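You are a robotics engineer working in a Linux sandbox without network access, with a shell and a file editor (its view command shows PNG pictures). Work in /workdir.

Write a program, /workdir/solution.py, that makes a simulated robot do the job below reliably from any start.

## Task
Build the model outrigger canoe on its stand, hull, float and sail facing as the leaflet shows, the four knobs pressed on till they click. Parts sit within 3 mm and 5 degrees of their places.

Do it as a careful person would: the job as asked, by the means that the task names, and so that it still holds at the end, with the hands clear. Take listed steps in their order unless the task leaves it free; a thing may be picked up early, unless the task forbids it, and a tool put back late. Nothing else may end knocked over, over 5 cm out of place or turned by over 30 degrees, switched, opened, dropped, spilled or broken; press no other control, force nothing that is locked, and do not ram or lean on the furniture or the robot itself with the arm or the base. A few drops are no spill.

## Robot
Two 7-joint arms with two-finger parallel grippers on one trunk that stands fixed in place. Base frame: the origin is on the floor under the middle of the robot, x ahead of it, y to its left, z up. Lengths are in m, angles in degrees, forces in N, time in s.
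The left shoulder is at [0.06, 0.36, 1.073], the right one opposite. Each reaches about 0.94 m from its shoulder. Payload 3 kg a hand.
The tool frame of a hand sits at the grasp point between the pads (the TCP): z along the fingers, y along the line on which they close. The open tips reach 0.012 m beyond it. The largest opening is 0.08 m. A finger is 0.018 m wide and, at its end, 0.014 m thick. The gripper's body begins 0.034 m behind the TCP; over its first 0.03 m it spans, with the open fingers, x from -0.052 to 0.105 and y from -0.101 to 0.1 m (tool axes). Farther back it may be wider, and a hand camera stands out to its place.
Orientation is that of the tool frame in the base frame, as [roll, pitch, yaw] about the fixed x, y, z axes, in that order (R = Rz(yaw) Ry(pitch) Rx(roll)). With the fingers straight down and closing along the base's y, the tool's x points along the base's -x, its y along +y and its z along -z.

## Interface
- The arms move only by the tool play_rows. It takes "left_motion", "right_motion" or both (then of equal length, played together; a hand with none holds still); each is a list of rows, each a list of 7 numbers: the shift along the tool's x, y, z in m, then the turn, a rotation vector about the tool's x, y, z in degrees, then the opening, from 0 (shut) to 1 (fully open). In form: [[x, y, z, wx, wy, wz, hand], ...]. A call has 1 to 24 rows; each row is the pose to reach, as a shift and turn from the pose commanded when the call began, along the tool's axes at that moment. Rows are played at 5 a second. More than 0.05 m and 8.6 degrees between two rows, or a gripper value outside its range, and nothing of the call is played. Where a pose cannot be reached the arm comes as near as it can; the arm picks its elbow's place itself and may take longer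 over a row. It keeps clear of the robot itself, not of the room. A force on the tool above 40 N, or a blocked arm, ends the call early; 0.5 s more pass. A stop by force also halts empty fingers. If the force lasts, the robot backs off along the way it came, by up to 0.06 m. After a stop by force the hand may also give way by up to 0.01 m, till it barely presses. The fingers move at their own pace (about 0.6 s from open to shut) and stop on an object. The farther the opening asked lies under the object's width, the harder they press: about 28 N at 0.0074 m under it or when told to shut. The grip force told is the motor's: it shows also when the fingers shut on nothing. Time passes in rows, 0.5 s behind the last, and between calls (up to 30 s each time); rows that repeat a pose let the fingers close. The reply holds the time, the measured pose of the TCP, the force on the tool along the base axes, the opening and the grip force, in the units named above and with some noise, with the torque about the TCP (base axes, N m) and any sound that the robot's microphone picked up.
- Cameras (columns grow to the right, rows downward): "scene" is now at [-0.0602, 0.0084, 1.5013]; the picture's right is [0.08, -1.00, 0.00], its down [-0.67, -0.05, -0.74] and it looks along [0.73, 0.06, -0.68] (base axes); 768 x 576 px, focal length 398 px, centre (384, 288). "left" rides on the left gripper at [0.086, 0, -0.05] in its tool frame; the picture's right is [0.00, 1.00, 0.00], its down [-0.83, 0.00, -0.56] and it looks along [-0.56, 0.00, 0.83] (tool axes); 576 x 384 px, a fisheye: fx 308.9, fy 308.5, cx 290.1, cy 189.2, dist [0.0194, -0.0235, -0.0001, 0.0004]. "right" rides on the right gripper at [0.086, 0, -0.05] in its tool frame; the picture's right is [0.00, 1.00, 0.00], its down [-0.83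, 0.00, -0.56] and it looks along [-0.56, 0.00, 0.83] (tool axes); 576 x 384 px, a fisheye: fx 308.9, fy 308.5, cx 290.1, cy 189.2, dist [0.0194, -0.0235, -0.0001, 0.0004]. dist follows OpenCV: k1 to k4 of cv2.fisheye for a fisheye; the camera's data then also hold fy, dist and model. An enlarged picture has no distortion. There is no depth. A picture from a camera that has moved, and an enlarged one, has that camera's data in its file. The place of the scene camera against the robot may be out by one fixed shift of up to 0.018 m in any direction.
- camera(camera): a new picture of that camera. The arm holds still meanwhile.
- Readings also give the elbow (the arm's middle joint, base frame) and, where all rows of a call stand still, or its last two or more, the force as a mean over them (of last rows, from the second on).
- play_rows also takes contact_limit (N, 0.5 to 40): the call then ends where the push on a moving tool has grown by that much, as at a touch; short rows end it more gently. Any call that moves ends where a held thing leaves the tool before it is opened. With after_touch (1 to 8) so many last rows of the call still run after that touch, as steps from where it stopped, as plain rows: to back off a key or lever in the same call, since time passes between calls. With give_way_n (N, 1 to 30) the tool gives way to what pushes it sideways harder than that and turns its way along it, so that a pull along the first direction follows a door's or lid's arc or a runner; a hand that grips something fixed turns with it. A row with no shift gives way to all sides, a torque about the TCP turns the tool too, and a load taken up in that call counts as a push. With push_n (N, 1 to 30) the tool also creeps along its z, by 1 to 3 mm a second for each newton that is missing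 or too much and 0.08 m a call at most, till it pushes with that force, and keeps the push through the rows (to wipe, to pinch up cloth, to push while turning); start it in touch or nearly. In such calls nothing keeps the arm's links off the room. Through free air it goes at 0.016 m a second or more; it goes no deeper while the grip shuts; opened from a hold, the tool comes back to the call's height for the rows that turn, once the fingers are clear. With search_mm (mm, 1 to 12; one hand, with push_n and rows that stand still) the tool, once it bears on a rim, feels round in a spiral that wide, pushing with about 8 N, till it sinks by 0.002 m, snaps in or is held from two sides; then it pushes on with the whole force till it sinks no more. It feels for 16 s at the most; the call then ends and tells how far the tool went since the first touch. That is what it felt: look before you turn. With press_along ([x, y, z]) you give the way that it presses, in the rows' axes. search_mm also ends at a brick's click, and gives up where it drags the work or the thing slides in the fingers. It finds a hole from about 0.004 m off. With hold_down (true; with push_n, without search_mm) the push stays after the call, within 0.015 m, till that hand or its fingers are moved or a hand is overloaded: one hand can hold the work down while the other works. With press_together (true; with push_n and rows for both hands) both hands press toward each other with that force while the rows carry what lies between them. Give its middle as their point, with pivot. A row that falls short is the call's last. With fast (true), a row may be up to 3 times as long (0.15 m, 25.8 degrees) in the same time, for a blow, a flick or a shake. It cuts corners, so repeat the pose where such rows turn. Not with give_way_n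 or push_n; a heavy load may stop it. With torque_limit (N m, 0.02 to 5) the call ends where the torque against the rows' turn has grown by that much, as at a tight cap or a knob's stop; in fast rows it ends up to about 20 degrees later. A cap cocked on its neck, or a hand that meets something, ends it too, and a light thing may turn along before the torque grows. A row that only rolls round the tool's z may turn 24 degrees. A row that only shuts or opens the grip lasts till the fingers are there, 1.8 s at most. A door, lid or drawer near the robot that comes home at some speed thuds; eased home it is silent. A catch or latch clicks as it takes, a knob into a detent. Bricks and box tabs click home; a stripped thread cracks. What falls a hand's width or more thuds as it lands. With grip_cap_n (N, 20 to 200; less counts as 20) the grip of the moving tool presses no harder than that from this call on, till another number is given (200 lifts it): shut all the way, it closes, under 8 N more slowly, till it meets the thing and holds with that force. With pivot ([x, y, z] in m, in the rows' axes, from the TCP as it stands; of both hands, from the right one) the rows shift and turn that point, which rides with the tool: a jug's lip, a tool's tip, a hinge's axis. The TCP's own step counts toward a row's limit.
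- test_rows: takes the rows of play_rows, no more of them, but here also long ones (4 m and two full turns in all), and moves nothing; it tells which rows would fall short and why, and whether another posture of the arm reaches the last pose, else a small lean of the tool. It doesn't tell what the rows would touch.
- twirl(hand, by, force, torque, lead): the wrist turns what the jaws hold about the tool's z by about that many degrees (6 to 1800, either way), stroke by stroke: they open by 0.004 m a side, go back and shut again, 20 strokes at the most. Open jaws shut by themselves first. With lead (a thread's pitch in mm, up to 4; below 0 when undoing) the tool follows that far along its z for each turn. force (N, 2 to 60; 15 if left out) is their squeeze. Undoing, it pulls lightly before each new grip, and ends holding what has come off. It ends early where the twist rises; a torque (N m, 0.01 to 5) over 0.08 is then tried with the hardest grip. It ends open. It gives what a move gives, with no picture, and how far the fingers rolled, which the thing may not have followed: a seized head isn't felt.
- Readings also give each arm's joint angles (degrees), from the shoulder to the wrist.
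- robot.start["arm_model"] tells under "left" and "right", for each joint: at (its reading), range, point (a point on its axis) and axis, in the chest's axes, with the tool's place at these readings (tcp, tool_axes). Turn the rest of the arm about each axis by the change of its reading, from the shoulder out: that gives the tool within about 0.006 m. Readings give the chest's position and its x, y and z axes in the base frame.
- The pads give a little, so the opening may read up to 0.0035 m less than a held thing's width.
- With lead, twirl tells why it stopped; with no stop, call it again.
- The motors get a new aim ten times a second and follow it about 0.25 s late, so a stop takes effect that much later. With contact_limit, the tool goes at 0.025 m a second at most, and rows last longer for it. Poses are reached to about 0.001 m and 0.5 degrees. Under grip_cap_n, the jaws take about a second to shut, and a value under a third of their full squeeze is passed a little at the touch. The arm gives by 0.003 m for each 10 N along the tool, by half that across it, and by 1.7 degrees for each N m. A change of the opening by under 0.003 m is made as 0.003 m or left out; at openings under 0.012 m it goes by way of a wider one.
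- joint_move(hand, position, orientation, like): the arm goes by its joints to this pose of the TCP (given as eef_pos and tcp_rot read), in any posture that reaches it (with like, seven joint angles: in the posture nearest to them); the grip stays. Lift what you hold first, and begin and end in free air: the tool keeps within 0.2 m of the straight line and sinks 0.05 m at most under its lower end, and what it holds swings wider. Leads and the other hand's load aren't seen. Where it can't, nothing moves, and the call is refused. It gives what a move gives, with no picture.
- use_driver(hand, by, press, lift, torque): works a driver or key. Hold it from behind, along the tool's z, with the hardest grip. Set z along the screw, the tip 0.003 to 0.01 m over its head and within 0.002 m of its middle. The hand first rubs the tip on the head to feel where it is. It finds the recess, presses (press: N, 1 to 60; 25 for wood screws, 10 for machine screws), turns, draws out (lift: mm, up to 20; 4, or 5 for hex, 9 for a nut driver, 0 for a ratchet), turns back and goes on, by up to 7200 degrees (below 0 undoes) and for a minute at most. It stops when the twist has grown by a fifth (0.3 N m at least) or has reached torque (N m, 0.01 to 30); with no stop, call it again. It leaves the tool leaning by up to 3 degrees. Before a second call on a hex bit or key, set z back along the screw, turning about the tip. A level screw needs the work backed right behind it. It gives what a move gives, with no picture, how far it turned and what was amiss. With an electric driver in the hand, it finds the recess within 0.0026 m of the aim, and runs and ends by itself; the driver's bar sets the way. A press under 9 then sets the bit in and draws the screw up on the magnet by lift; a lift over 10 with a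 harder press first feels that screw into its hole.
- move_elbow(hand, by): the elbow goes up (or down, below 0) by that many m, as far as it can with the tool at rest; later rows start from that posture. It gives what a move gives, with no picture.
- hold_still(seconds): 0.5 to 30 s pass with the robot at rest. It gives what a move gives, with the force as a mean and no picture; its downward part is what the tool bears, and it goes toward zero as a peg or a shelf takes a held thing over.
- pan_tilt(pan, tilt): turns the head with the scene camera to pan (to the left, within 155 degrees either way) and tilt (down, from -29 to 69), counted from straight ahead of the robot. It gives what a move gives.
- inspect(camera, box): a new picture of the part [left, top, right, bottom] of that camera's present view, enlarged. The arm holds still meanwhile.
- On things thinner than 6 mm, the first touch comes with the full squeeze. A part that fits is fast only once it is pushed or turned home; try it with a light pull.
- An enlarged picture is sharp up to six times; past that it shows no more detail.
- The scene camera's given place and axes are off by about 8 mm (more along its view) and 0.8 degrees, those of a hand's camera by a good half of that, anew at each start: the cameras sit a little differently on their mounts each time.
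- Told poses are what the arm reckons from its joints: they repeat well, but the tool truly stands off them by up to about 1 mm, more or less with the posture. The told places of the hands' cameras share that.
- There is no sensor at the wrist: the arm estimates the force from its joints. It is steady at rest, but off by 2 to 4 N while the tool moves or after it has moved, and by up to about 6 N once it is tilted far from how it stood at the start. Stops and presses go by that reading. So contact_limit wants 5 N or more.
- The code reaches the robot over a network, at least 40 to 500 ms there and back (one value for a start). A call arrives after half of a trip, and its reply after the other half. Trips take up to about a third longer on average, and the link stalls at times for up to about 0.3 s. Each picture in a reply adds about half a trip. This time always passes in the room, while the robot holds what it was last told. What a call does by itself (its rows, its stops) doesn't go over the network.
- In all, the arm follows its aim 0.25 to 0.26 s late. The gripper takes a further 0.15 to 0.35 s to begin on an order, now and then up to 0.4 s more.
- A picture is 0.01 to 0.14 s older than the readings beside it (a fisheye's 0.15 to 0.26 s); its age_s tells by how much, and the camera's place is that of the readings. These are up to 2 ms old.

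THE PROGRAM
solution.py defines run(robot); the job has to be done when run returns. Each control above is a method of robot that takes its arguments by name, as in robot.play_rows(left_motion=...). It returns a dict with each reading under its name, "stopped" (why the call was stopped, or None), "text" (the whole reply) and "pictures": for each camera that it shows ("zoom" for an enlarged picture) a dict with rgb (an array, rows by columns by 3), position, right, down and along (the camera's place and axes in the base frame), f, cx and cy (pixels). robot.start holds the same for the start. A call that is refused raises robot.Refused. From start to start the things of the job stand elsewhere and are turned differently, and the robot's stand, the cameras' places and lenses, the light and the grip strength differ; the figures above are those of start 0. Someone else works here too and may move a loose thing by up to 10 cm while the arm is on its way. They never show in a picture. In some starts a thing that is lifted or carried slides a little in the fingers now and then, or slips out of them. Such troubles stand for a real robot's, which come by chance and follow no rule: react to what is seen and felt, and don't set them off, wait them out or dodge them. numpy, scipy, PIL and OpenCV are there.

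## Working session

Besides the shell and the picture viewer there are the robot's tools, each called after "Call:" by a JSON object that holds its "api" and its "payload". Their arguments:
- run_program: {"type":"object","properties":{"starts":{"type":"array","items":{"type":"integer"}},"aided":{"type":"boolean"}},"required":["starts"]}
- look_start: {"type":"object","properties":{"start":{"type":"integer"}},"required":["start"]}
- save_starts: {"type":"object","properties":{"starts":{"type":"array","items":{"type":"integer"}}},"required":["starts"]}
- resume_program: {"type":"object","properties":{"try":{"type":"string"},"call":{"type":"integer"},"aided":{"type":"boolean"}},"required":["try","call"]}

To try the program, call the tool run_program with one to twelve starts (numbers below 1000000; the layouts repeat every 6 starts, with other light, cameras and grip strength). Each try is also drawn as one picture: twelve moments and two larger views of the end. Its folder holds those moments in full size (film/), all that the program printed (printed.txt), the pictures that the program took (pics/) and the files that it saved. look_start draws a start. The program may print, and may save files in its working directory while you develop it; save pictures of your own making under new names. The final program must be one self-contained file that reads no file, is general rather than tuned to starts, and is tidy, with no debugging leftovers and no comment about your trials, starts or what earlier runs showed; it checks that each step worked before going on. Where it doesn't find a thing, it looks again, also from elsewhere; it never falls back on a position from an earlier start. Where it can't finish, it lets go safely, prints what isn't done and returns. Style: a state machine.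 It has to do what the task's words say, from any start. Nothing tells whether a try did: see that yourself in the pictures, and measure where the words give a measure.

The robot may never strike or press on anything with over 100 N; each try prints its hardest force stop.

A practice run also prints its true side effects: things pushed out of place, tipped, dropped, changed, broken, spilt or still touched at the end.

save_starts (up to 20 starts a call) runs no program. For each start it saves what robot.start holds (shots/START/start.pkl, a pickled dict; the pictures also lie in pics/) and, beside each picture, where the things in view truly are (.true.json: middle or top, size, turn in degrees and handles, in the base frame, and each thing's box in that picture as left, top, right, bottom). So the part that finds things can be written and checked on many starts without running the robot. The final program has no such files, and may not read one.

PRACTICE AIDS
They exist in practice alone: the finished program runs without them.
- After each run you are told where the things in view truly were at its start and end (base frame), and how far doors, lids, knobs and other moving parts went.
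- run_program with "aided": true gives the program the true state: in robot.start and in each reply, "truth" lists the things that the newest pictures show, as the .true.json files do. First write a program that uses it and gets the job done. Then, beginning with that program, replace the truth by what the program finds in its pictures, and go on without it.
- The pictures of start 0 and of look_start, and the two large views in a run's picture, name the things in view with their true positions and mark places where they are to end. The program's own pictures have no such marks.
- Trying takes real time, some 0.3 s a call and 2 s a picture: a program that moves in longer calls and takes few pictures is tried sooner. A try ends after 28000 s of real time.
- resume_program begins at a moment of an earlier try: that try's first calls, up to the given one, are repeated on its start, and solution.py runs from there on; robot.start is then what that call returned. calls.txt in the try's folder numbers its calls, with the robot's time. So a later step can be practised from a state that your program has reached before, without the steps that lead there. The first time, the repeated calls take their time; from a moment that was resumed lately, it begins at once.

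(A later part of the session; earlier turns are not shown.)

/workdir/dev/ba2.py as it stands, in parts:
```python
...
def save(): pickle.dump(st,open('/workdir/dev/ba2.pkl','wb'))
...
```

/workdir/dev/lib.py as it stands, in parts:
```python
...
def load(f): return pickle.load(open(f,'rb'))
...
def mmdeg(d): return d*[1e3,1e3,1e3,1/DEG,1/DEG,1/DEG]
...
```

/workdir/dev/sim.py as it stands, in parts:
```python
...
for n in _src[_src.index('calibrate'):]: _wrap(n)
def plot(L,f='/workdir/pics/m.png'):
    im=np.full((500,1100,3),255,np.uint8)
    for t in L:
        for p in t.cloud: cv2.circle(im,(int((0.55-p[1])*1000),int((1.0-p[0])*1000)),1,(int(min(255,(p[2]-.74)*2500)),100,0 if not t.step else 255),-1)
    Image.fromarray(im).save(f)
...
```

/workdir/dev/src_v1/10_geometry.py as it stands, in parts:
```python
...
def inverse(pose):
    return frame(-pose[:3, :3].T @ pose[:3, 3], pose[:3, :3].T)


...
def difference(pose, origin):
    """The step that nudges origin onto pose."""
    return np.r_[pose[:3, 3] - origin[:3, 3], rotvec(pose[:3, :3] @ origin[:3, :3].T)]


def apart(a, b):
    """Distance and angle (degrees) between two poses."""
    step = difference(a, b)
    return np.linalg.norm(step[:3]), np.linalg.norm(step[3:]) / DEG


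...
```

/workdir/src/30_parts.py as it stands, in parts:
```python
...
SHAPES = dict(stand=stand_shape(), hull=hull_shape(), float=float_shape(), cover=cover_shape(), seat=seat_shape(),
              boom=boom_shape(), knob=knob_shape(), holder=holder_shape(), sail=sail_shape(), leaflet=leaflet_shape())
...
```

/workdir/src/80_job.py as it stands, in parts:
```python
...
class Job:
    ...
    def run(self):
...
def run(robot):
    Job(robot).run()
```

Call:
{"api": "run_program", "payload": {"starts": [18,19,20,21,22,23]}}

```text
start 18: the program ran to its end; ended at 624 s after 462 calls; force stops 0; side effects: none; picture: runs/032_start18/film.png
truly, at the start (base frame, m): canoe stand middle [0.804, 0.091, 0.751], turned -93.0 degrees; canoe hull middle [0.643, 0.061, 0.772], turned -81.0 degrees; outrigger float middle [0.865, 0.279, 0.772], turned 0.0 degrees; canoe sail middle [0.852, -0.254, 0.859], turned 155.0 degrees; deck cover middle [0.826, 0.349, 0.763], turned 163.0 degrees; canoe seat middle [0.606, 0.308, 0.749], turned -85.0 degrees; cross boom middle [0.788, -0.094, 0.745], turned -10.0 degrees; deck cover middle [0.842, 0.443, 0.763], turned 35.0 degrees; canoe seat middle [0.707, 0.399, 0.749], turned -92.0 degrees; cross boom middle [0.809, -0.151, 0.745], turned 2.0 degrees; boom knob middle [0.655, -0.194, 0.747], turned 160.0 degrees; boom knob middle [0.641, -0.245, 0.747], turned 145.0 degrees; boom knob middle [0.697, -0.166, 0.747], turned 165.0 degrees; boom knob middle [0.706, -0.224, 0.747], turned 162.0 degrees; mast holder middle [0.796, -0.229, 0.756], turned 155.0 degrees
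truly, at the end (base frame, m): canoe stand middle [0.625, 0.067, 0.751], turned -90.0 degrees; canoe hull middle [0.671, 0.066, 0.789], turned -90.0 degrees; outrigger float middle [0.576, 0.067, 0.789], turned -90.0 degrees; canoe sail middle [0.663, -0.389, 0.764], turned 68.0 degrees; deck cover middle [0.671, -0.082, 0.826], turned -90.0 degrees; canoe seat middle [0.67, -0.019, 0.802], turned -90.0 degrees; cross boom middle [0.623, 0.009, 0.808], turned 180.0 degrees; deck cover middle [0.671, 0.214, 0.826], turned 90.0 degrees; canoe seat middle [0.671, 0.151, 0.802], turned -90.0 degrees; cross boom middle [0.624, 0.124, 0.808], turned -1.0 degrees; boom knob middle [0.575, 0.009, 0.821], turned 111.0 degrees; boom knob middle [0.67, 0.008, 0.821], turned 162.0 degrees; boom knob middle [0.576, 0.125, 0.821], turned 70.0 degrees; boom knob middle [0.671, 0.124, 0.821], turned -128.0 degrees; mast holder middle [0.796, -0.229, 0.756], turned 156.0 degrees
Trouble: the foot of the mast is not seen
Trouble: the sail left the right hand
Not done: sail

start 19: the program ran to its end; ended at 962 s after 667 calls; force stops 0; side effects: cn sail on the floor; picture: runs/032_start19/film.png
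truly, at the start (base frame, m): canoe stand middle [0.829, 0.074, 0.751], turned -77.0 degrees; canoe hull middle [0.624, 0.056, 0.772], turned -91.0 degrees; outrigger float middle [0.812, 0.268, 0.772], turned -1.0 degrees; canoe sail middle [0.85, -0.276, 0.859], turned 153.0 degrees; deck cover middle [0.874, 0.346, 0.763], turned -153.0 degrees; canoe seat middle [0.78, 0.332, 0.749], turned -109.0 degrees; cross boom middle [0.802, -0.104, 0.745], turned -8.0 degrees; deck cover middle [0.804, 0.46, 0.763], turned 37.0 degrees; canoe seat middle [0.63, 0.388, 0.749], turned -99.0 degrees; cross boom middle [0.805, -0.15, 0.745], turned 2.0 degrees; boom knob middle [0.598, -0.184, 0.747], turned 168.0 degrees; boom knob middle [0.681, -0.155, 0.747], turned 169.0 degrees; boom knob middle [0.636, -0.168, 0.747], turned 179.0 degrees; boom knob middle [0.667, -0.217, 0.747], turned 169.0 degrees
truly, at the end (base frame, m): canoe stand middle [0.625, 0.047, 0.751], turned -90.0 degrees; canoe hull middle [0.67, 0.047, 0.789], turned -90.0 degrees; outrigger float middle [0.575, 0.046, 0.789], turned -90.0 degrees; canoe sail middle [0.912, -0.208, 0.004], turned 60.0 degrees; deck cover middle [0.671, 0.195, 0.826], turned 90.0 degrees; canoe seat middle [0.669, -0.038, 0.802], turned 90.0 degrees; cross boom middle [0.623, -0.011, 0.808], turned 0.0 degrees; deck cover middle [0.669, -0.101, 0.826], turned -90.0 degrees; canoe seat middle [0.67, 0.132, 0.802], turned -90.0 degrees; cross boom middle [0.623, 0.105, 0.808], turned 0.0 degrees; boom knob middle [0.67, 0.105, 0.821], turned 140.0 degrees; boom knob middle [0.67, -0.011, 0.821], turned 134.0 degrees; boom knob middle [0.575, 0.104, 0.821], turned -63.0 degrees; boom knob middle [0.576, -0.012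, 0.821], turned 92.0 degrees; mast holder middle [0.796, -0.248, 0.756], turned 153.0 degrees
Trouble: the stern boom does not go in
Trouble: the foot of the mast is not seen
Trouble: the sail is not where it was
Not done: sail

start 20: the program ran to its end; ended at 27 s after 23 calls; force stops 0; side effects: none; picture: runs/032_start20/film.png
truly, at the start (base frame, m): canoe stand middle [0.812, 0.076, 0.751], turned -86.0 degrees; canoe hull middle [0.673, 0.027, 0.772], turned -91.0 degrees; outrigger float middle [0.95, 0.273, 0.772], turned 5.0 degrees; canoe sail middle [0.861, -0.256, 0.859], turned 171.0 degrees; deck cover middle [0.785, 0.361, 0.763], turned 176.0 degrees; canoe seat middle [0.65, 0.298, 0.749], turned -108.0 degrees; cross boom middle [0.805, -0.115, 0.745], turned -2.0 degrees; deck cover middle [0.894, 0.451, 0.763], turned 29.0 degrees; canoe seat middle [0.66, 0.367, 0.749], turned -65.0 degrees; cross boom middle [0.828, -0.168, 0.745], turned 6.0 degrees; boom knob middle [0.622, -0.21, 0.747], turned -152.0 degrees; boom knob middle [0.708, -0.278, 0.747], turned -169.0 degrees; boom knob middle [0.613, -0.061, 0.747], turned -162.0 degrees; boom knob middle [0.672, -0.232, 0.747], turned 158.0 degrees; mast holder middle [0.8, -0.246, 0.756], turned 171.0 degrees
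truly, at the end (base frame, m): canoe stand middle [0.812, 0.076, 0.751], turned -86.0 degrees; canoe hull middle [0.673, 0.027, 0.772], turned -91.0 degrees; outrigger float middle [0.95, 0.273, 0.772], turned 5.0 degrees; canoe sail middle [0.861, -0.256, 0.859], turned 171.0 degrees; deck cover middle [0.785, 0.361, 0.763], turned 176.0 degrees; canoe seat middle [0.65, 0.298, 0.749], turned -108.0 degrees; cross boom middle [0.805, -0.115, 0.745], turned -2.0 degrees; deck cover middle [0.894, 0.451, 0.763], turned 29.0 degrees; canoe seat middle [0.66, 0.367, 0.749], turned -65.0 degrees; cross boom middle [0.828, -0.168, 0.745], turned 6.0 degrees; boom knob middle [0.622, -0.21, 0.747], turned -152.0 degrees; boom knob middle [0.708, -0.278, 0.747], turned -169.0 degrees; boom knob middle [0.613, -0.061, 0.747], turned -162.0 degrees; boom knob middle [0.672, -0.232, 0.747], turned 158.0 degrees
Trouble: there is no free way for the right hand
Trouble: there is no free way for the right hand
Not done: hull, float, bow cover, stern cover, bow seat, stern seat, bow boom, stern boom, bow knob of the hull, stern knob of the hull, bow knob of the float, stern knob of the float, sail

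start 21: the program ran to its end; ended at 662 s after 423 calls; force stops 0; side effects: none; picture: runs/032_start21/film.png
truly, at the start (base frame, m): canoe stand middle [0.808, 0.098, 0.751], turned -98.0 degrees; canoe hull middle [0.662, 0.077, 0.772], turned -91.0 degrees; outrigger float middle [0.843, 0.269, 0.772], turned -2.0 degrees; canoe sail middle [0.89, -0.255, 0.859], turned 152.0 degrees; deck cover middle [0.823, 0.354, 0.763], turned -171.0 degrees; canoe seat middle [0.615, 0.337, 0.749], turned -80.0 degrees; cross boom middle [0.871, -0.083, 0.745], turned 0.0 degrees; deck cover middle [0.722, 0.469, 0.763], turned 18.0 degrees; canoe seat middle [0.825, 0.443, 0.749], turned -130.0 degrees; cross boom middle [0.795, -0.152, 0.745], turned 1.0 degrees; boom knob middle [0.579, -0.171, 0.747], turned -155.0 degrees; boom knob middle [0.742, -0.294, 0.747], turned -170.0 degrees; boom knob middle [0.722, -0.078, 0.747], turned -142.0 degrees; boom knob middle [0.675, -0.149, 0.747], turned 158.0 degrees
truly, at the end (base frame, m): canoe stand middle [0.624, 0.073, 0.751], turned -90.0 degrees; canoe hull middle [0.669, 0.073, 0.789], turned -91.0 degrees; outrigger float middle [0.575, 0.073, 0.789], turned -90.0 degrees; canoe sail middle [0.89, -0.255, 0.859], turned 152.0 degrees; deck cover middle [0.671, 0.221, 0.826], turned 90.0 degrees; canoe seat middle [0.67, 0.158, 0.802], turned 89.0 degrees; cross boom middle [0.623, 0.131, 0.808], turned 0.0 degrees; deck cover middle [0.668, -0.075, 0.826], turned -90.0 degrees; canoe seat middle [0.668, -0.012, 0.802], turned 89.0 degrees; cross boom middle [0.622, 0.015, 0.808], turned 0.0 degrees; boom knob middle [0.596, -0.083, 0.747], turned -161.0 degrees; boom knob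 middle [0.669, 0.015, 0.821], turned -135.0 degrees; boom knob middle [0.67, 0.131, 0.821], turned 84.0 degrees; boom knob middle [0.675, -0.149, 0.747], turned 158.0 degrees; mast holder middle [0.836, -0.227, 0.756], turned 152.0 degrees
Trouble: the knob is not where it was
Trouble: no grip serves the bow knob of the float
Trouble: no grip on the knob holds up at a closer look
Not done: bow knob of the float, stern knob of the float, sail

start 22: the program ran to its end; ended at 254 s after 159 calls; force stops 0; side effects: cn float is still touched; picture: runs/032_start22/film.png
truly, at the start (base frame, m): canoe stand middle [0.8, 0.099, 0.751], turned -92.0 degrees; canoe hull middle [0.635, 0.071, 0.772], turned -97.0 degrees; outrigger float middle [0.833, 0.268, 0.772], turned -4.0 degrees; canoe sail middle [0.87, -0.212, 0.859], turned -153.0 degrees; deck cover middle [0.925, 0.349, 0.763], turned 180.0 degrees; canoe seat middle [0.824, 0.335, 0.749], turned -54.0 degrees; cross boom middle [0.776, -0.07, 0.745], turned 0.0 degrees; deck cover middle [0.827, 0.451, 0.763], turned -20.0 degrees; canoe seat middle [0.707, 0.359, 0.749], turned -120.0 degrees; cross boom middle [0.808, -0.151, 0.745], turned 0.0 degrees; boom knob middle [0.677, -0.199, 0.747], turned -176.0 degrees; boom knob middle [0.669, -0.166, 0.747], turned 175.0 degrees; boom knob middle [0.733, -0.107, 0.747], turned -155.0 degrees; boom knob middle [0.618, -0.224, 0.747], turned -153.0 degrees
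truly, at the end (base frame, m): canoe stand middle [0.624, 0.076, 0.751], turned -90.0 degrees; canoe hull middle [0.669, 0.076, 0.789], turned -90.0 degrees; outrigger float middle [0.575, 0.076, 0.791], turned -90.0 degrees; canoe sail middle [0.87, -0.212, 0.859], turned -153.0 degrees; deck cover middle [0.925, 0.349, 0.763], turned 180.0 degrees; canoe seat middle [0.824, 0.335, 0.749], turned -54.0 degrees; cross boom middle [0.651, -0.292, 0.745], turned 0.0 degrees; deck cover middle [0.827, 0.451, 0.763], turned -20.0 degrees; canoe seat middle [0.707, 0.359, 0.749], turned -120.0 degrees; cross boom middle [0.808, -0.151, 0.745], turned 0.0 degrees; boom knob middle [0.677, -0.199, 0.747], turned -176.0 degrees; boom knob middle [0.669, -0.166, 0.747], turned 175.0 degrees; boom knob middle [0.733, -0.107, 0.747], turned -155.0 degrees; boom knob middle [0.618, -0.224, 0.747], turned -153.0 degrees; mast holder middle [0.815, -0.24, 0.756], turned -153.0 degrees
Trouble: the float is not seen in the fingers
Trouble: the float is not seen in the fingers
Not done: float, bow cover, stern cover, bow seat, stern seat, bow boom, stern boom, bow knob of the hull, stern knob of the hull, bow knob of the float, stern knob of the float, sail

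start 23: the program ran to its end; ended at 690 s after 460 calls; force stops 0; side effects: cn sail on the floor; picture: runs/032_start23/film.png
truly, at the start (base frame, m): canoe stand middle [0.806, 0.091, 0.751], turned -96.0 degrees; canoe hull middle [0.654, 0.05, 0.772], turned -95.0 degrees; outrigger float middle [0.806, 0.269, 0.772], turned 2.0 degrees; canoe sail middle [0.859, -0.279, 0.859], turned -175.0 degrees; deck cover middle [0.792, 0.344, 0.763], turned 170.0 degrees; canoe seat middle [0.631, 0.345, 0.749], turned -79.0 degrees; cross boom middle [0.801, -0.088, 0.745], turned 0.0 degrees; deck cover middle [0.804, 0.452, 0.763], turned 34.0 degrees; canoe seat middle [0.668, 0.4, 0.749], turned -81.0 degrees; cross boom middle [0.855, -0.143, 0.745], turned 6.0 degrees; boom knob middle [0.755, -0.181, 0.747], turned -156.0 degrees; boom knob middle [0.629, -0.207, 0.747], turned 170.0 degrees; boom knob middle [0.807, -0.208, 0.747], turned -161.0 degrees; boom knob middle [0.673, -0.229, 0.747], turned 167.0 degrees; mast holder middle [0.798, -0.285, 0.756], turned -175.0 degrees
truly, at the end (base frame, m): canoe stand middle [0.625, 0.064, 0.751], turned -90.0 degrees; canoe hull middle [0.67, 0.064, 0.789], turned -90.0 degrees; outrigger float middle [0.575, 0.063, 0.789], turned -90.0 degrees; canoe sail middle [0.492, -0.31, 0.004], turned 96.0 degrees; deck cover middle [0.671, 0.212, 0.826], turned 89.0 degrees; canoe seat middle [0.67, -0.021, 0.802], turned -90.0 degrees; cross boom middle [0.623, 0.006, 0.808], turned -180.0 degrees; deck cover middle [0.67, -0.084, 0.826], turned -89.0 degrees; canoe seat middle [0.67, 0.149, 0.802], turned 90.0 degrees; cross boom middle [0.623, 0.122, 0.808], turned 0.0 degrees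; boom knob middle [0.575, 0.005, 0.821], turned 139.0 degrees; boom knob middle [0.67, 0.006, 0.821], turned 177.0 degrees; boom knob middle [0.575, 0.121, 0.821], turned -88.0 degrees; boom knob middle [0.67, 0.122, 0.821], turned 156.0 degrees; mast holder middle [0.798, -0.285, 0.756], turned -175.0 degrees
Trouble: the foot of the mast is not seen
Trouble: the sail is not where it was
Not done: sail
```

```bash
cd /workdir; for s in 18 19 23; do echo "--- $s"; sed -n '/== pick sail/,/== survey/p' runs/032_start$s/log.txt | grep -v "play_rows l" | cut -c1-170 | head -32 | grep -E "fit|view|SAY|==|stopped"; done
```

```text
--- 18
== pick sail (call 443, 107s cpu)
c447 view 113 right f=478
   fit sail q 0.76 c 0.97 n 229 d [ 1.29 -1.85 -2.35 -0.22 -0.03 -0.07] sd 0.39 at [ 797.1 -230.9  745. ] 155.1 [ 1.5 -0.5]
c449 view 114 right f=462
   fit sail q 0.77 c 0.99 n 234 d [-0.94  1.99  0.11  0.05  0.11  0.09] sd 0.31 at [ 796.1 -228.9  745.1] 155.2 [ 1.6 -0.6]
c454 view 115 right f=389
   fit sail q 0.66 c 0.99 n 195 d [-0.93 -0.48 -0.28 -0.1   0.52  1.2 ] sd 0.22 at [ 795.7 -229.3  785.2] 156.1 [ 2.3 -0.7]
   fit sail q 0.66 c 0.99 n 195 d [-1.04 -0.48 -0.4  -0.1   0.64  1.28] sd 0.23 at [ 795.6 -229.3  785.1] 156.1 [ 2.4 -0.7]
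== bring sail (call 454, 109s cpu)
c457 view 116 right f=464
   fit sail q 0.62 c 0.90 n 243 d [ 2.67 -6.2   0.81 -1.41 -0.58  1.33] sd 0.19 at [672.5  35.2 822.6] -89.1 [-0.7  1.6]
   fit sail q 0.64 c 0.94 n 229 d [-0.68  0.05  2.87  0.92  0.65  0.88] sd 0.16 at [669.2  41.5 824.7] -89.5 [ 0.5 -0.7]
c458 view 117 right f=1332
   fit hull q 0.81 c 0.79 n 372 d [ 1.17  0.24 -0.01  0.    0.01  0.29] sd 0.07 at [671.1  66.3 756. ] -90.2 [ 0. -0.]
   fit sail q 0.64 c 0.34 n 146 d [ 0.27  0.13  0.02  0.04 -0.07  0.31] sd 0.20 at [669.4  41.6 824.7] -89.2 [ 0.5 -0.7]
SAY Trouble: the foot of the mast is not seen
== recover sail (call 458, 112s cpu)
== put_down sail (call 458, 112s cpu)
SAY Trouble: the sail left the right hand
--- 19
== pick sail (call 643, 160s cpu)
c647 view 173 right f=498
   fit sail q 0.76 c 0.95 n 212 d [-0.03  0.53 -1.9  -0.06 -0.12  0.49] sd 0.45 at [ 795.1 -248.6  745.3] 153.4 [ 1.5 -0.7]
c649 view 174 right f=485
   fit sail q 0.80 c 0.94 n 217 d [ 0.42 -0.68 -0.27 -0.06 -0.02  0.08] sd 0.32 at [ 795.5 -249.3  745. ] 153.4 [ 1.5 -0.7]
c654 view 175 right f=389
   fit sail q 0.75 c 0.99 n 166 d [-0.4  -0.55  0.15  0.12  0.33 -0.08] sd 0.23 at [ 796.5 -250.1  785.3] 153.3 [ 1.7 -1. ]
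== bring sail (call 654, 162s cpu)
c658 view 176 right f=465
   fit sail q 0.75 c 0.71 n 204 d [-0.49 -0.26  0.12  0.03  0.11 -0.37] sd 0.19 at [668.1  24.2 821.6] -91.3 [ 0.4 -0.3]
c659 view 177 right f=1394
   fit hull q 0.67 c 0.79 n 379 d [ 0.63  0.7  -0.01 -0.   -0.01  0.1 ] sd 0.07 at [670.5  47.3 756. ] -90.4 [-0.  0.]
   fit sail q 0.57 c 0.39 n 157 d [-0.82 -1.89 -0.01 -0.51  0.18  0.2 ] sd 0.20 at [667.3  22.3 821.6] -91.1 [0.6 0.2]
SAY Trouble: the foot of the mast is not seen
== recover sail (call 659, 164s cpu)
== put_down sail (call 659, 164s cpu)
c662 view 178 right f=388
   fit sail q 0.71 c 0.82 n 168 d [ 0.13 -0.1   1.05  0.23  0.44 -0.99] sd 0.22 at [ 677.8 -270.7  756.5] -0.9 [ 0.3 -0.3]
--- 23
== pick sail (call 437, 95s cpu)
c441 view 110 right f=502
   fit sail q 0.76 c 0.55 n 215 d [-1.59  0.62 -2.89  0.19  0.54 -0.01] sd 0.46 at [ 797.3 -285.4  744.7] -174.6 [1.8 0.1]
c443 view 111 right f=495
   fit sail q 0.80 c 0.71 n 219 d [-0.26  0.12  0.12  0.07  0.24  0.09] sd 0.34 at [ 797.  -285.3  744.8] -174.5 [2. 0.]
c448 view 112 right f=394
   fit sail q 0.74 c 0.85 n 156 d [ 0.7  -0.13 -0.14 -0.1  -0.15 -1.  ] sd 0.27 at [ 799.3 -285.1  785.1] -175.6 [ 2.1 -0.1]
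== bring sail (call 448, 97s cpu)
c451 view 113 right f=474
   fit sail q 0.73 c 0.94 n 202 d [-0.01 -0.4   0.26  0.04 -0.04  0.54] sd 0.21 at [670.   38.3 822.4] -89.5 [-0.3  0. ]
c452 view 114 right f=1434
   fit hull q 0.61 c 0.82 n 379 d [ 0.4   0.59 -0.01 -0.   -0.01  0.01] sd 0.07 at [670.3  63.9 756. ] -90.3 [-0.  0.]
   fit sail q 0.57 c 0.43 n 170 d [-2.23 -4.54 -0.05 -1.19  0.6   0.16] sd 0.20 at [667.8  33.7 822.4] -89.3 [0.3 1.2]
SAY Trouble: the foot of the mast is not seen
== recover sail (call 452, 100s cpu)
== put_down sail (call 452, 100s cpu)
c455 view 115 right f=396
   fit sail q 0.72 c 0.75 n 160 d [ 0.28 -0.08  0.88  0.22  0.39 -1.48] sd 0.26 at [ 674.7 -246.   755.6] -1.6 [ 0.6 -0. ]
```

```bash
cd /workdir && cat > dev/show.py <<'EOF'
"""show.py cols run:n run:rn ...  -> pics/m.png (r = raw)"""
import sys,glob,numpy as np,pickle,cv2
from PIL import Image,ImageDraw
cols=int(sys.argv[1]); ims=[]; run=None
for a in sys.argv[2:]:
    if ':' in a: run,a=a.split(':')
    d=glob.glob(f'/workdir/runs/{run.replace("/","_start")}*')[0]
    if a.startswith('r'): im=Image.fromarray(cv2.imdecode(pickle.load(open(f'{d}/v{int(a[1:]):03d}.pkl','rb'))['png'],1))
    else: im=Image.open(f'{d}/v{int(a):03d}.jpg')
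    im=im.resize((576,576*im.height//im.width),Image.BICUBIC); ImageDraw.Draw(im).text((4,4),f'{run}:{a}',fill=(255,255,0)); ims.append(im)
W=Image.new('RGB',(576*cols,576*((len(ims)+cols-1)//cols)))
for k,i in enumerate(ims): W.paste(i,(k%cols*576,k//cols*576))
if W.width>1400: W=W.resize((1400,W.height*1400//W.width),Image.LANCZOS)
W.save('/workdir/pics/m.png')
EOF
python3 dev/show.py 3 032/18:116 117 r117 032/23:113 114 r114
```

```text
(no output)
```

View /workdir/pics/m.png

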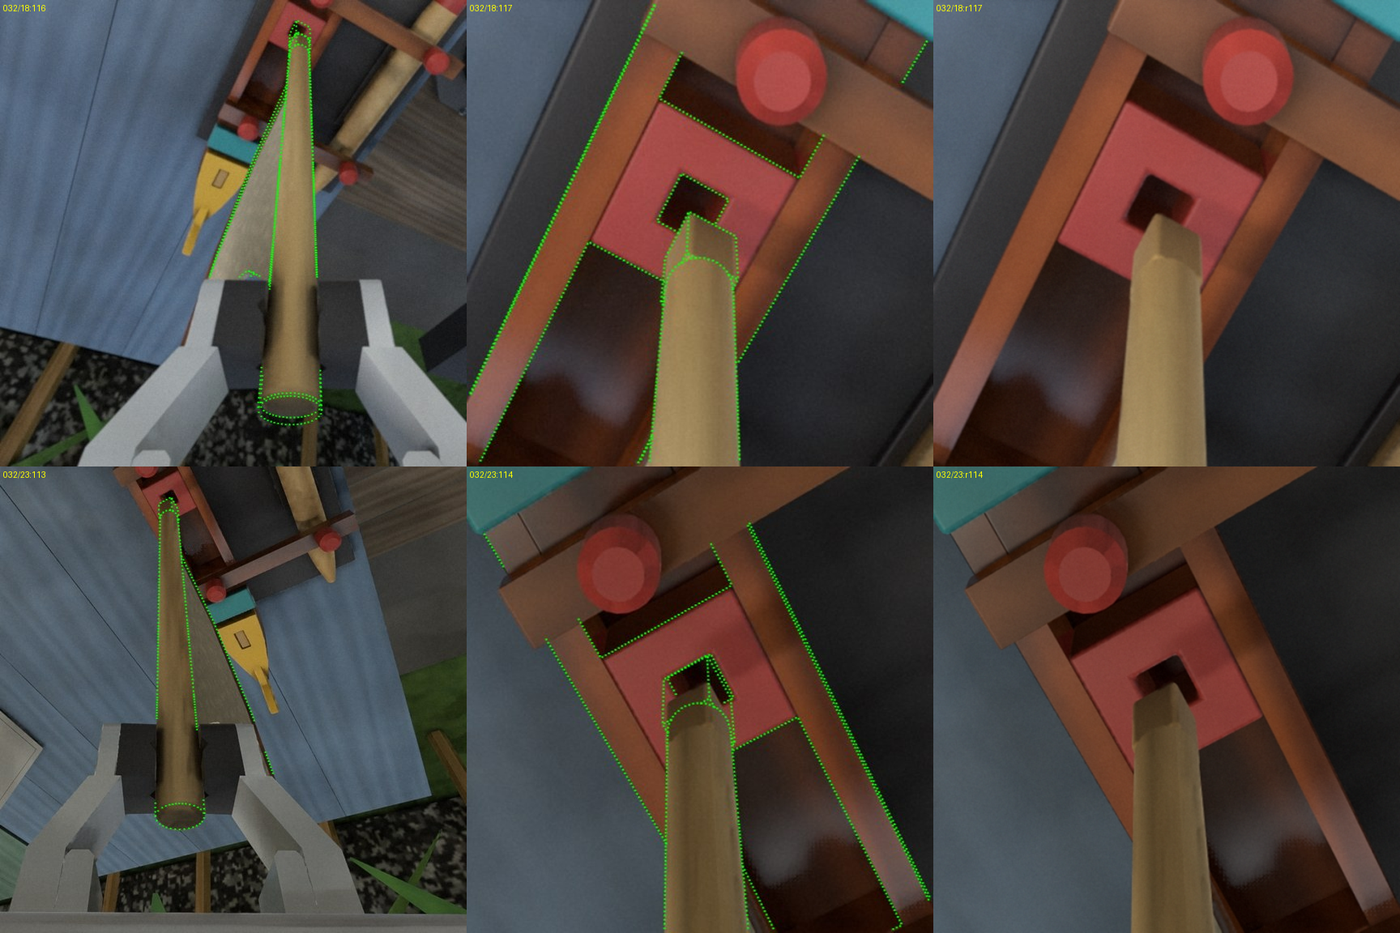

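```bash
cd /workdir && echo "--- 22"; sed -n '/== bring float/,$p' runs/032_start22/log.txt | cut -c1-150 | grep -E "fit|view|SAY|==|stopped" | head -26; echo "--- 19";  sed -n '/== pick stern boom/,/== recover/p' runs/032_start19/log.txt | cut -c1-150 | grep -E "fit|view|SAY|==|stopped" | head -44
```

```text
--- 22
== bring float (call 106, 34s cpu)
c111 view 27 left f=259
   fit float q 0.71 c 0.66 n 313 d [ 0.04  0.08  0.41 -0.26 -0.07  0.  ] sd 0.22 at [573.2  74.1 782.5] -90.3 [-0.4  0.5]
   fit stand q 0.73 c 0.34 n 267 d [-0.34  1.91  0.3  -0.27 -0.    0.03] sd 0.07 at [624.   76.  740.3] -90.0 [-0.   0.3]
== align float (call 111, 36s cpu)
c113 view 28 left f=259
   fit float q 0.75 c 0.44 n 314 d [ 0.   -0.01  0.33 -0.21  0.02  0.01] sd 0.22 at [573.6  76.  769.1] -89.8 [0.2 0.2]
SAY Trouble: the float is not seen in the fingers
== recover float (call 113, 36s cpu)
== put_down float (call 114, 36s cpu)
c118 view 29 left f=234
   fit float q 0.77 c 0.77 n 310 d [-0.06 -0.02 -0.04  0.02  0.01 -0.02] sd 0.22 at [650.6 431.2 755.5] -135.1 [-0.1  0.2]
c123 view 30 left f=249
   fit float q 0.76 c 0.77 n 305 d [-0.24  0.17 -0.18 -0.05  0.05 -0.24] sd 0.06 at [650.  431.3 739.8] -135.2 [0.1 0.1]
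== survey float (call 123, 38s cpu)
c129 view 31 left f=285
c135 view 32 right f=285
== choose float (call 135, 46s cpu)
== pick float (call 135, 46s cpu)
c143 view 33 left f=257
   fit float q 0.75 c 0.76 n 296 d [-0.82  0.48 -0.11 -0.02  0.02  0.17] sd 0.05 at [649.3 430.5 739.9] -135.2 [0. 0.]
c145 view 34 left f=250
   fit float q 0.83 c 0.76 n 337 d [ 0.5  -0.03  0.12  0.01 -0.04 -0.05] sd 0.04 at [649.8 430.5 740. ] -135.3 [-0.  0.]
c150 view 35 left f=233
   fit float q 0.78 c 0.80 n 308 d [ 0.12  0.    0.02 -0.52  0.35 -0.06] sd 0.22 at [650.5 430.6 759.6] -135.6 [0.6 0.3]
== bring float (call 150, 49s cpu)
--- 19
== pick stern boom (call 364, 90s cpu)
c372 view 99 right f=306
   fit boom q 0.89 c 0.99 n 236 d [-0.07  0.5  -0.04  0.   -0.01 -0.09] sd 0.06 at [ 805.5 -150.2  740. ] -178.1 [-0. -0.]
c374 view 100 right f=262
   fit boom q 0.88 c 0.96 n 225 d [ 0.02  0.11 -0.04  0.   -0.01 -0.06] sd 0.05 at [ 805.5 -150.1  739.9] -178.1 [-0. -0.]
c379 view 101 right f=240
   fit boom q 0.93 c 0.86 n 253 d [-0.1   0.09 -0.91 -0.05 -0.06  0.09] sd 0.17 at [ 805.5 -150.2  758.6] -177.9 [-0.1 -0.1]
== bring stern boom (call 379, 93s cpu)
c383 view 102 right f=240
   fit boom q 0.78 c 0.92 n 243 d [ 3.76 -0.06  0.11  0.04 -0.96  0.16] sd 0.19 at [624.7 105.2 842. ] -180.0 [ 0.5 -0.3]
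   fit hull q 0.87 c 0.68 n 149 d [ 0.03 -0.44 -0.53  0.27  0.38 -0.24] sd 0.22 at [670.4  46.2 755.5] -90.1 [ 0.4 -0.3]
   fit float q 0.78 c 0.73 n 125 d [ 0.92 -0.82 -0.22  0.06  0.33 -0.14] sd 0.23 at [575.1  46.2 755.8] -89.9 [ 0.3 -0.1]
== align stern boom (call 383, 95s cpu)
c385 view 103 right f=240
   fit boom q 0.76 c 0.92 n 246 d [ 1.87 -0.04 -0.25 -0.11  0.14  0.01] sd 0.50 at [625.3 104.2 823.7] -179.9 [ 0.6 -0.2]
   fit hull q 0.89 c 0.39 n 139 d [ 0.57 -0.24 -0.56 -0.09 -0.14  0.16] sd 0.34 at [671.   46.  755.4] -89.9 [-0.1  0.1]
   fit float q 0.74 c 0.82 n 137 d [ 0.37 -0.16 -0.21  0.16  0.12  0.01] sd 0.22 at [575.5  46.1 755.8] -89.8 [ 0.1 -0.2]
c387 view 104 right f=240
   fit boom q 0.79 c 0.95 n 246 d [ 1.1   0.01  0.09 -0.04  0.12 -0.06] sd 0.51 at [624.3 104.  825.8] -180.0 [0.1 0.3]
   fit hull q 0.88 c 0.38 n 142 d [-0.1  -0.   -0.59 -0.13 -0.2  -0.07] sd 0.34 at [670.9  46.  755.4] -90.0 [-0.2  0.1]
   fit float q 0.70 c 0.82 n 137 d [-0.2   0.02 -0.51  0.07  0.18 -0.01] sd 0.22 at [575.3  46.1 755.5] -89.9 [ 0.2 -0.1]
== enter stern boom (call 388, 96s cpu)
c390 view 105 right f=240
   fit boom q 0.81 c 0.95 n 255 d [ 0.57 -0.16  0.99 -0.03 -0.46 -0.12] sd 0.50 at [624.  104.5 819.8] 179.9 [-0.5  0.2]
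   fit hull q 0.89 c 0.43 n 129 d [-0.2  -0.56 -0.46  0.46  0.34  0.01] sd 0.80 at [670.7  45.4 755.5] -90.0 [ 0.3 -0.5]
   fit float q 0.64 c 0.73 n 138 d [-0.38 -0.54  2.03 -1.31  1.64 -0.17] sd 0.35 at [574.9  45.6 758. ] -90.0 [1.6 1.3]
c392 view 106 right f=240
   fit boom q 0.81 c 0.93 n 258 d [ 0.42  0.02  0.2  -0.04  0.13 -0.02] sd 0.50 at [624.3 104.1 827.2] 179.8 [0.1 0.3]
   fit hull q 0.92 c 0.39 n 150 d [ 0.2   0.52 -0.68 -0.31 -0.1  -0.01] sd 0.19 at [670.9  45.9 755.3] -90.0 [-0.1  0.3]
   fit float q 0.74 c 0.72 n 138 d [ 0.31  0.69 -0.5   0.09  0.23  0.12] sd 0.23 at [575.2  46.3 755.5] -89.9 [ 0.2 -0.1]
== align stern boom (call 392, 98s cpu)
c394 view 107 right f=240
   fit boom q 0.80 c 0.95 n 259 d [ 1.92 -0.03 -0.23 -0.1  -0.15  0.01] sd 0.49 at [624.9 104.1 825.1] 179.9 [-0.   0.4]
   fit hull q 0.87 c 0.39 n 201 d [ 0.77  0.22 -0.76 -0.27 -0.61  0.05] sd 0.19 at [671.7  46.1 755.2] -89.9 [-0.6  0.3]
   fit float q 0.73 c 0.77 n 136 d [ 0.36  0.04 -0.61  0.11  0.19  0.06] sd 0.22 at [575.6  46.3 755.4] -89.8 [ 0.2 -0.1]
== enter stern boom (call 396, 98s cpu)
c398 view 108 right f=240
   fit boom q 0.82 c 0.95 n 262 d [ 1.82 -0.03  0.03 -0.03 -0.16 -0.03] sd 0.46 at [625.9 105.4 819.7] 179.8 [-0.7  0.4]
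   fit hull q 0.88 c 0.34 n 188 d [ 1.1   0.29  0.36 -1.49 -2.15 -0.19] sd 0.71 at [672.8  46.4 756.4] -90.1 [-2.1  1.5]
   fit float q 0.69 c 0.82 n 140 d [-2.15  1.21 -3.6   0.15 -2.23 -1.05] sd 0.35 at [573.4  47.5 752.4] -90.9 [-2.2 -0.1]
c400 view 109 right f=240
   fit boom q 0.85 c 0.95 n 270 d [ 0.61  0.02  0.19 -0.07 -0.02  0.  ] sd 0.45 at [625.8 104.7 827.7] 180.0 [-0.   0.6]
   fit hull q 0.83 c 0.43 n 186 d [-1.02 -0.15 -0.3  -0.05 -0.94  0.22] sd 0.36 at [671.8  46.3 755.7] -89.9 [-0.9  0. ]
   fit float q 0.70 c 0.86 n 135 d [ 1.92 -1.09 -0.28  0.08  0.18  1.16] sd 0.23 at [575.3  46.4 755.7] -89.7 [ 0.2 -0.1]
```

```bash
cd /workdir && python3 dev/show.py 2 032/19:101 102 105 r105
```

```text
(no output)
```

View /workdir/pics/m.png

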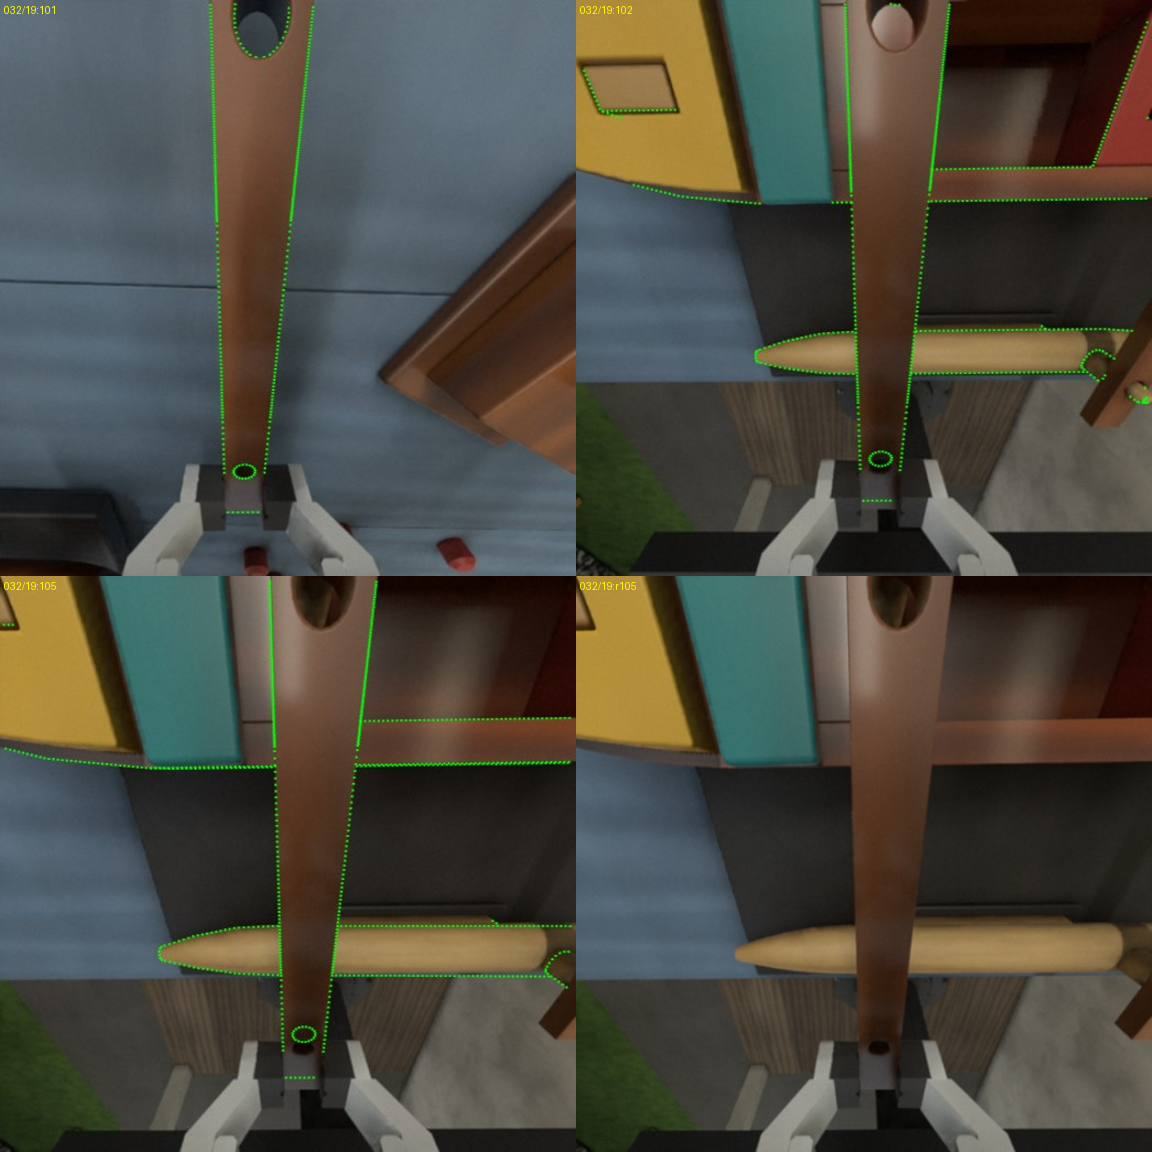

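```bash
cd /workdir && cat > dev/data.py <<'EOF'
exec(open('/workdir/dev/lib.py').read())
import re
def carries(runs):
    """lists of (run, n, kind, in_tool) for each carry"""
    out=[]
    for d in runs:
        run=os.path.basename(d); held={'l':False,'r':False}; cur=None
        for line in open(d+'/log.txt'):
            m=re.match(r'c\d+ \S+ play_rows (.).* w (\S+) g (\S+)',line)
            if m:
                h=float(m[2])>3 and float(m[3])>5
                if h and not held[m[1]]: cur=[]; out.append(cur)
                held[m[1]]=h
            m=re.match(r'c\d+ view (\d+) (.)',line)
            if m and held[m[2]]:
                v=load(f'{d}/v{int(m[1]):03d}.pkl')
                if v['fits'] and v['fits'][0][0]!='stand' and v['f']<1100: cur.append((run,int(m[1]),v['fits'][0][0],inverse(v['tcp'])@v['fits'][0][1]))
    return [c for c in out if c]
def scene_of(v,kind,pose):
    T=v.d['things']; i=min((i for i,t in enumerate(T) if t[0]==kind),key=lambda i:apart(T[i][1],pose)[0])
    return [(SHAPES[k],p) for j,(k,p,_) in enumerate(T) if j!=i]
EOF
cat > /tmp/r.py <<'EOF'
exec(open('/workdir/dev/data.py').read())
C=carries(sorted(glob.glob('/workdir/runs/032*')))
print(len(C),sum(map(len,C)))
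for c in C:
    D=np.array([mmdeg(difference(x[3],c[0][3])) for x in c]); 
    if np.abs(D[:,:3]).max()>1.2 or np.abs(D[:,3:]).max()>2 and c[0][2]!='knob': print(c[0][:3],len(c),D[np.abs(D).sum(1).argmax()].round(1),D[-1].round(1))
EOF
python3 /tmp/r.py; for s in 20 21; do echo "--- $s"; grep -B14 -m1 "SAY" runs/032_start$s/log.txt | cut -c1-170 | tail -9; done
```

```text
60 308
('032_start18', 21, 'float') 5 [ 0.3  1.4 -1.4 -4.8  0.3  0.3] [ 0.3  1.4 -1.4 -4.8  0.3  0.3]
('032_start18', 49, 'seat') 6 [ 1.5 -0.1 -0.8  0.1  4.2 -0.1] [ 1.8 -0.1 -1.2  0.2  3.3  0.2]
('032_start18', 58, 'seat') 6 [-1.1 -0.1  0.7  0.  -3.7 -0.2] [-0.9  0.   0.3  0.  -4.2  0. ]
('032_start18', 97, 'knob') 5 [ 0.7  0.3 -0.6 -0.7 -0.6  0.5] [ 0.7  0.3 -0.6 -0.7 -0.6  0.5]
('032_start18', 115, 'sail') 2 [ 6.7  0.6 -0.8 -0.2  1.5 -1.3] [ 6.7  0.6 -0.8 -0.2  1.5 -1.3]
('032_start19', 54, 'seat') 11 [-1.6  0.   1.   0.1 -3.1 -0.6] [-0.1  0.1 -0.   0.1 -3.  -0.2]
('032_start19', 101, 'boom') 28 [26.6  0.3 -7.2 -0.8  5.6  0.1] [26.5  0.3 -7.  -0.7  5.3  0.2]
('032_start19', 134, 'boom') 4 [ 0.1 -0.1 -1.3  0.1 -1.3  0. ] [ 0.4  0.  -0.4 -0.  -0.  -0. ]
('032_start21', 54, 'seat') 4 [-0.7  0.3  0.6 -0.4 -2.8 -0.2] [-0.7  0.3  0.6 -0.4 -2.8 -0.2]
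('032_start21', 61, 'seat') 6 [-1.7  0.1  1.2 -0.1 -3.9 -0.4] [-1.7  0.1  1.2 -0.1 -3.9 -0.4]
('032_start21', 97, 'knob') 4 [-1.5  0.1  0.9 -0.  -0.6  0.1] [-1.5  0.1  1.   0.  -0.3  0.1]
('032_start22', 35, 'float') 4 [-0.9  0.  -1.5  0.1 -3.3 -0.1] [-0.9  0.  -1.5  0.1 -3.3 -0.1]
('032_start23', 43, 'seat') 11 [ 1.3  0.1 -0.7 -0.1  3.4 -0.4] [-0.2  0.   0.1  0.  -1.1 -0.2]
('032_start23', 57, 'seat') 5 [ 1.  -0.  -0.5  0.1  3.1 -0.1] [-0.1  0.   0.2  0.2 -0.9 -0.1]
('032_start23', 103, 'knob') 5 [ 1.6  0.2 -0.2 -0.   0.8 -0. ] [ 1.2 -0.  -0.3  0.  -0.6 -0.1]
--- 20
c16 18.8 play_rows l 6  [ 474.1  484.5 1067.3] yaw -0 F [ 1.  -0.3 -1.5] w 0.0 g 20 j3 -15 j7 -13 ey 0.38 
c17 19.9 play_rows l 2  [ 451.1  549.8 1049.9] yaw -0 F [ 1.9 -2.4  0.2] w 0.0 g 20 j3 -20 j7 -20 ey 0.39 
c18 21.3 joint_move l  {'hand': 'left', 'position': [0.4511, 0.5498, 1.0499], 'orientation': [179.9, -0.1, 179.8], 'like': [-25.88351980448447, -18.04026948870949, 0.0, 1
c19 23.6 play_rows r 6  [ 514.1 -188.1 1118.2] yaw 0 F [ 0.9 -2.9 -0.7] w 0.0 g 20 j3 14 j7 22 ey -0.34 
c20 24.4 play_rows r 1  [ 530.  -160.5 1130.2] yaw -0 F [-1.  -0.2  1.6] w 0.0 g 20 j3 16 j7 26 ey -0.34 
c21 25.8 joint_move r  {'hand': 'right', 'position': [0.53, -0.1605, 1.1302], 'orientation': [-179.9, 17.9, 180.0], 'like': [24.90947201778262, -16.792822216228792, 0.0, 
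c22 26.8 play_rows r 2  [ 530.1 -160.4 1130.2] yaw 0 F [-1.   0.1  0.8] w 0.0 g 19 j3 1 j7 30 ey -0.36 
c23 view 6 right f=286
SAY Trouble: there is no free way for the right hand
--- 21
   fit hull q 0.86 c 0.96 n 186 d [-0.13 -0.54 -0.02  0.   -0.01  0.3 ] sd 0.08 at [669.1  73.  756. ] -90.4 [-0. -0.]
   fit knob q 0.83 c 0.98 n 55 d [-1.01 -0.37  1.46  0.    0.04 -0.07] sd 0.57 at [667.7  14.6 813.4] 149.6 [ 0. -0.]
== choose bow knob of the hull (call 334, 82s cpu)
== pick stern knob of the hull (call 334, 86s cpu)
c335 506.3 play_rows r 6  [ 580.1 -169.8  888.6] yaw 6 F [ 0.6  0.8 -1.3] w 28.0 g 0 j3 4 j7 16 ey -0.31 
c336 508.2 play_rows r 3  [ 580.  -170.2  798.1] yaw 5 F [ 0.  -1.  -1.7] w 28.0 g 0 j3 3 j7 17 ey -0.29 
c337 view 90 right f=396
   fit knob q 0.16 c -0.65 n 54 d [ 1.59 -6.04 -0.    0.    0.    0.05] sd 0.12 at [ 580.9 -176.3  740. ] 65.4 [ 0. -0.]
SAY Trouble: the knob is not where it was
```

```bash
cd /workdir && sed -n '/view 6 right/,$p' runs/032_start20/log.txt | cut -c1-150 | head; python3 dev/show.py 2 032/20:5 6 032/22:28 r28
```

```text
c23 view 6 right f=286
SAY Trouble: there is no free way for the right hand
== recover  (call 23, 8s cpu)
== survey  (call 23, 8s cpu)
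SAY Trouble: there is no free way for the right hand
== give_up  (call 23, 8s cpu)
SAY Not done: hull, float, bow cover, stern cover, bow seat, stern seat, bow boom, stern boom, bow knob of the hull, stern knob of the hull, bow knob 
```

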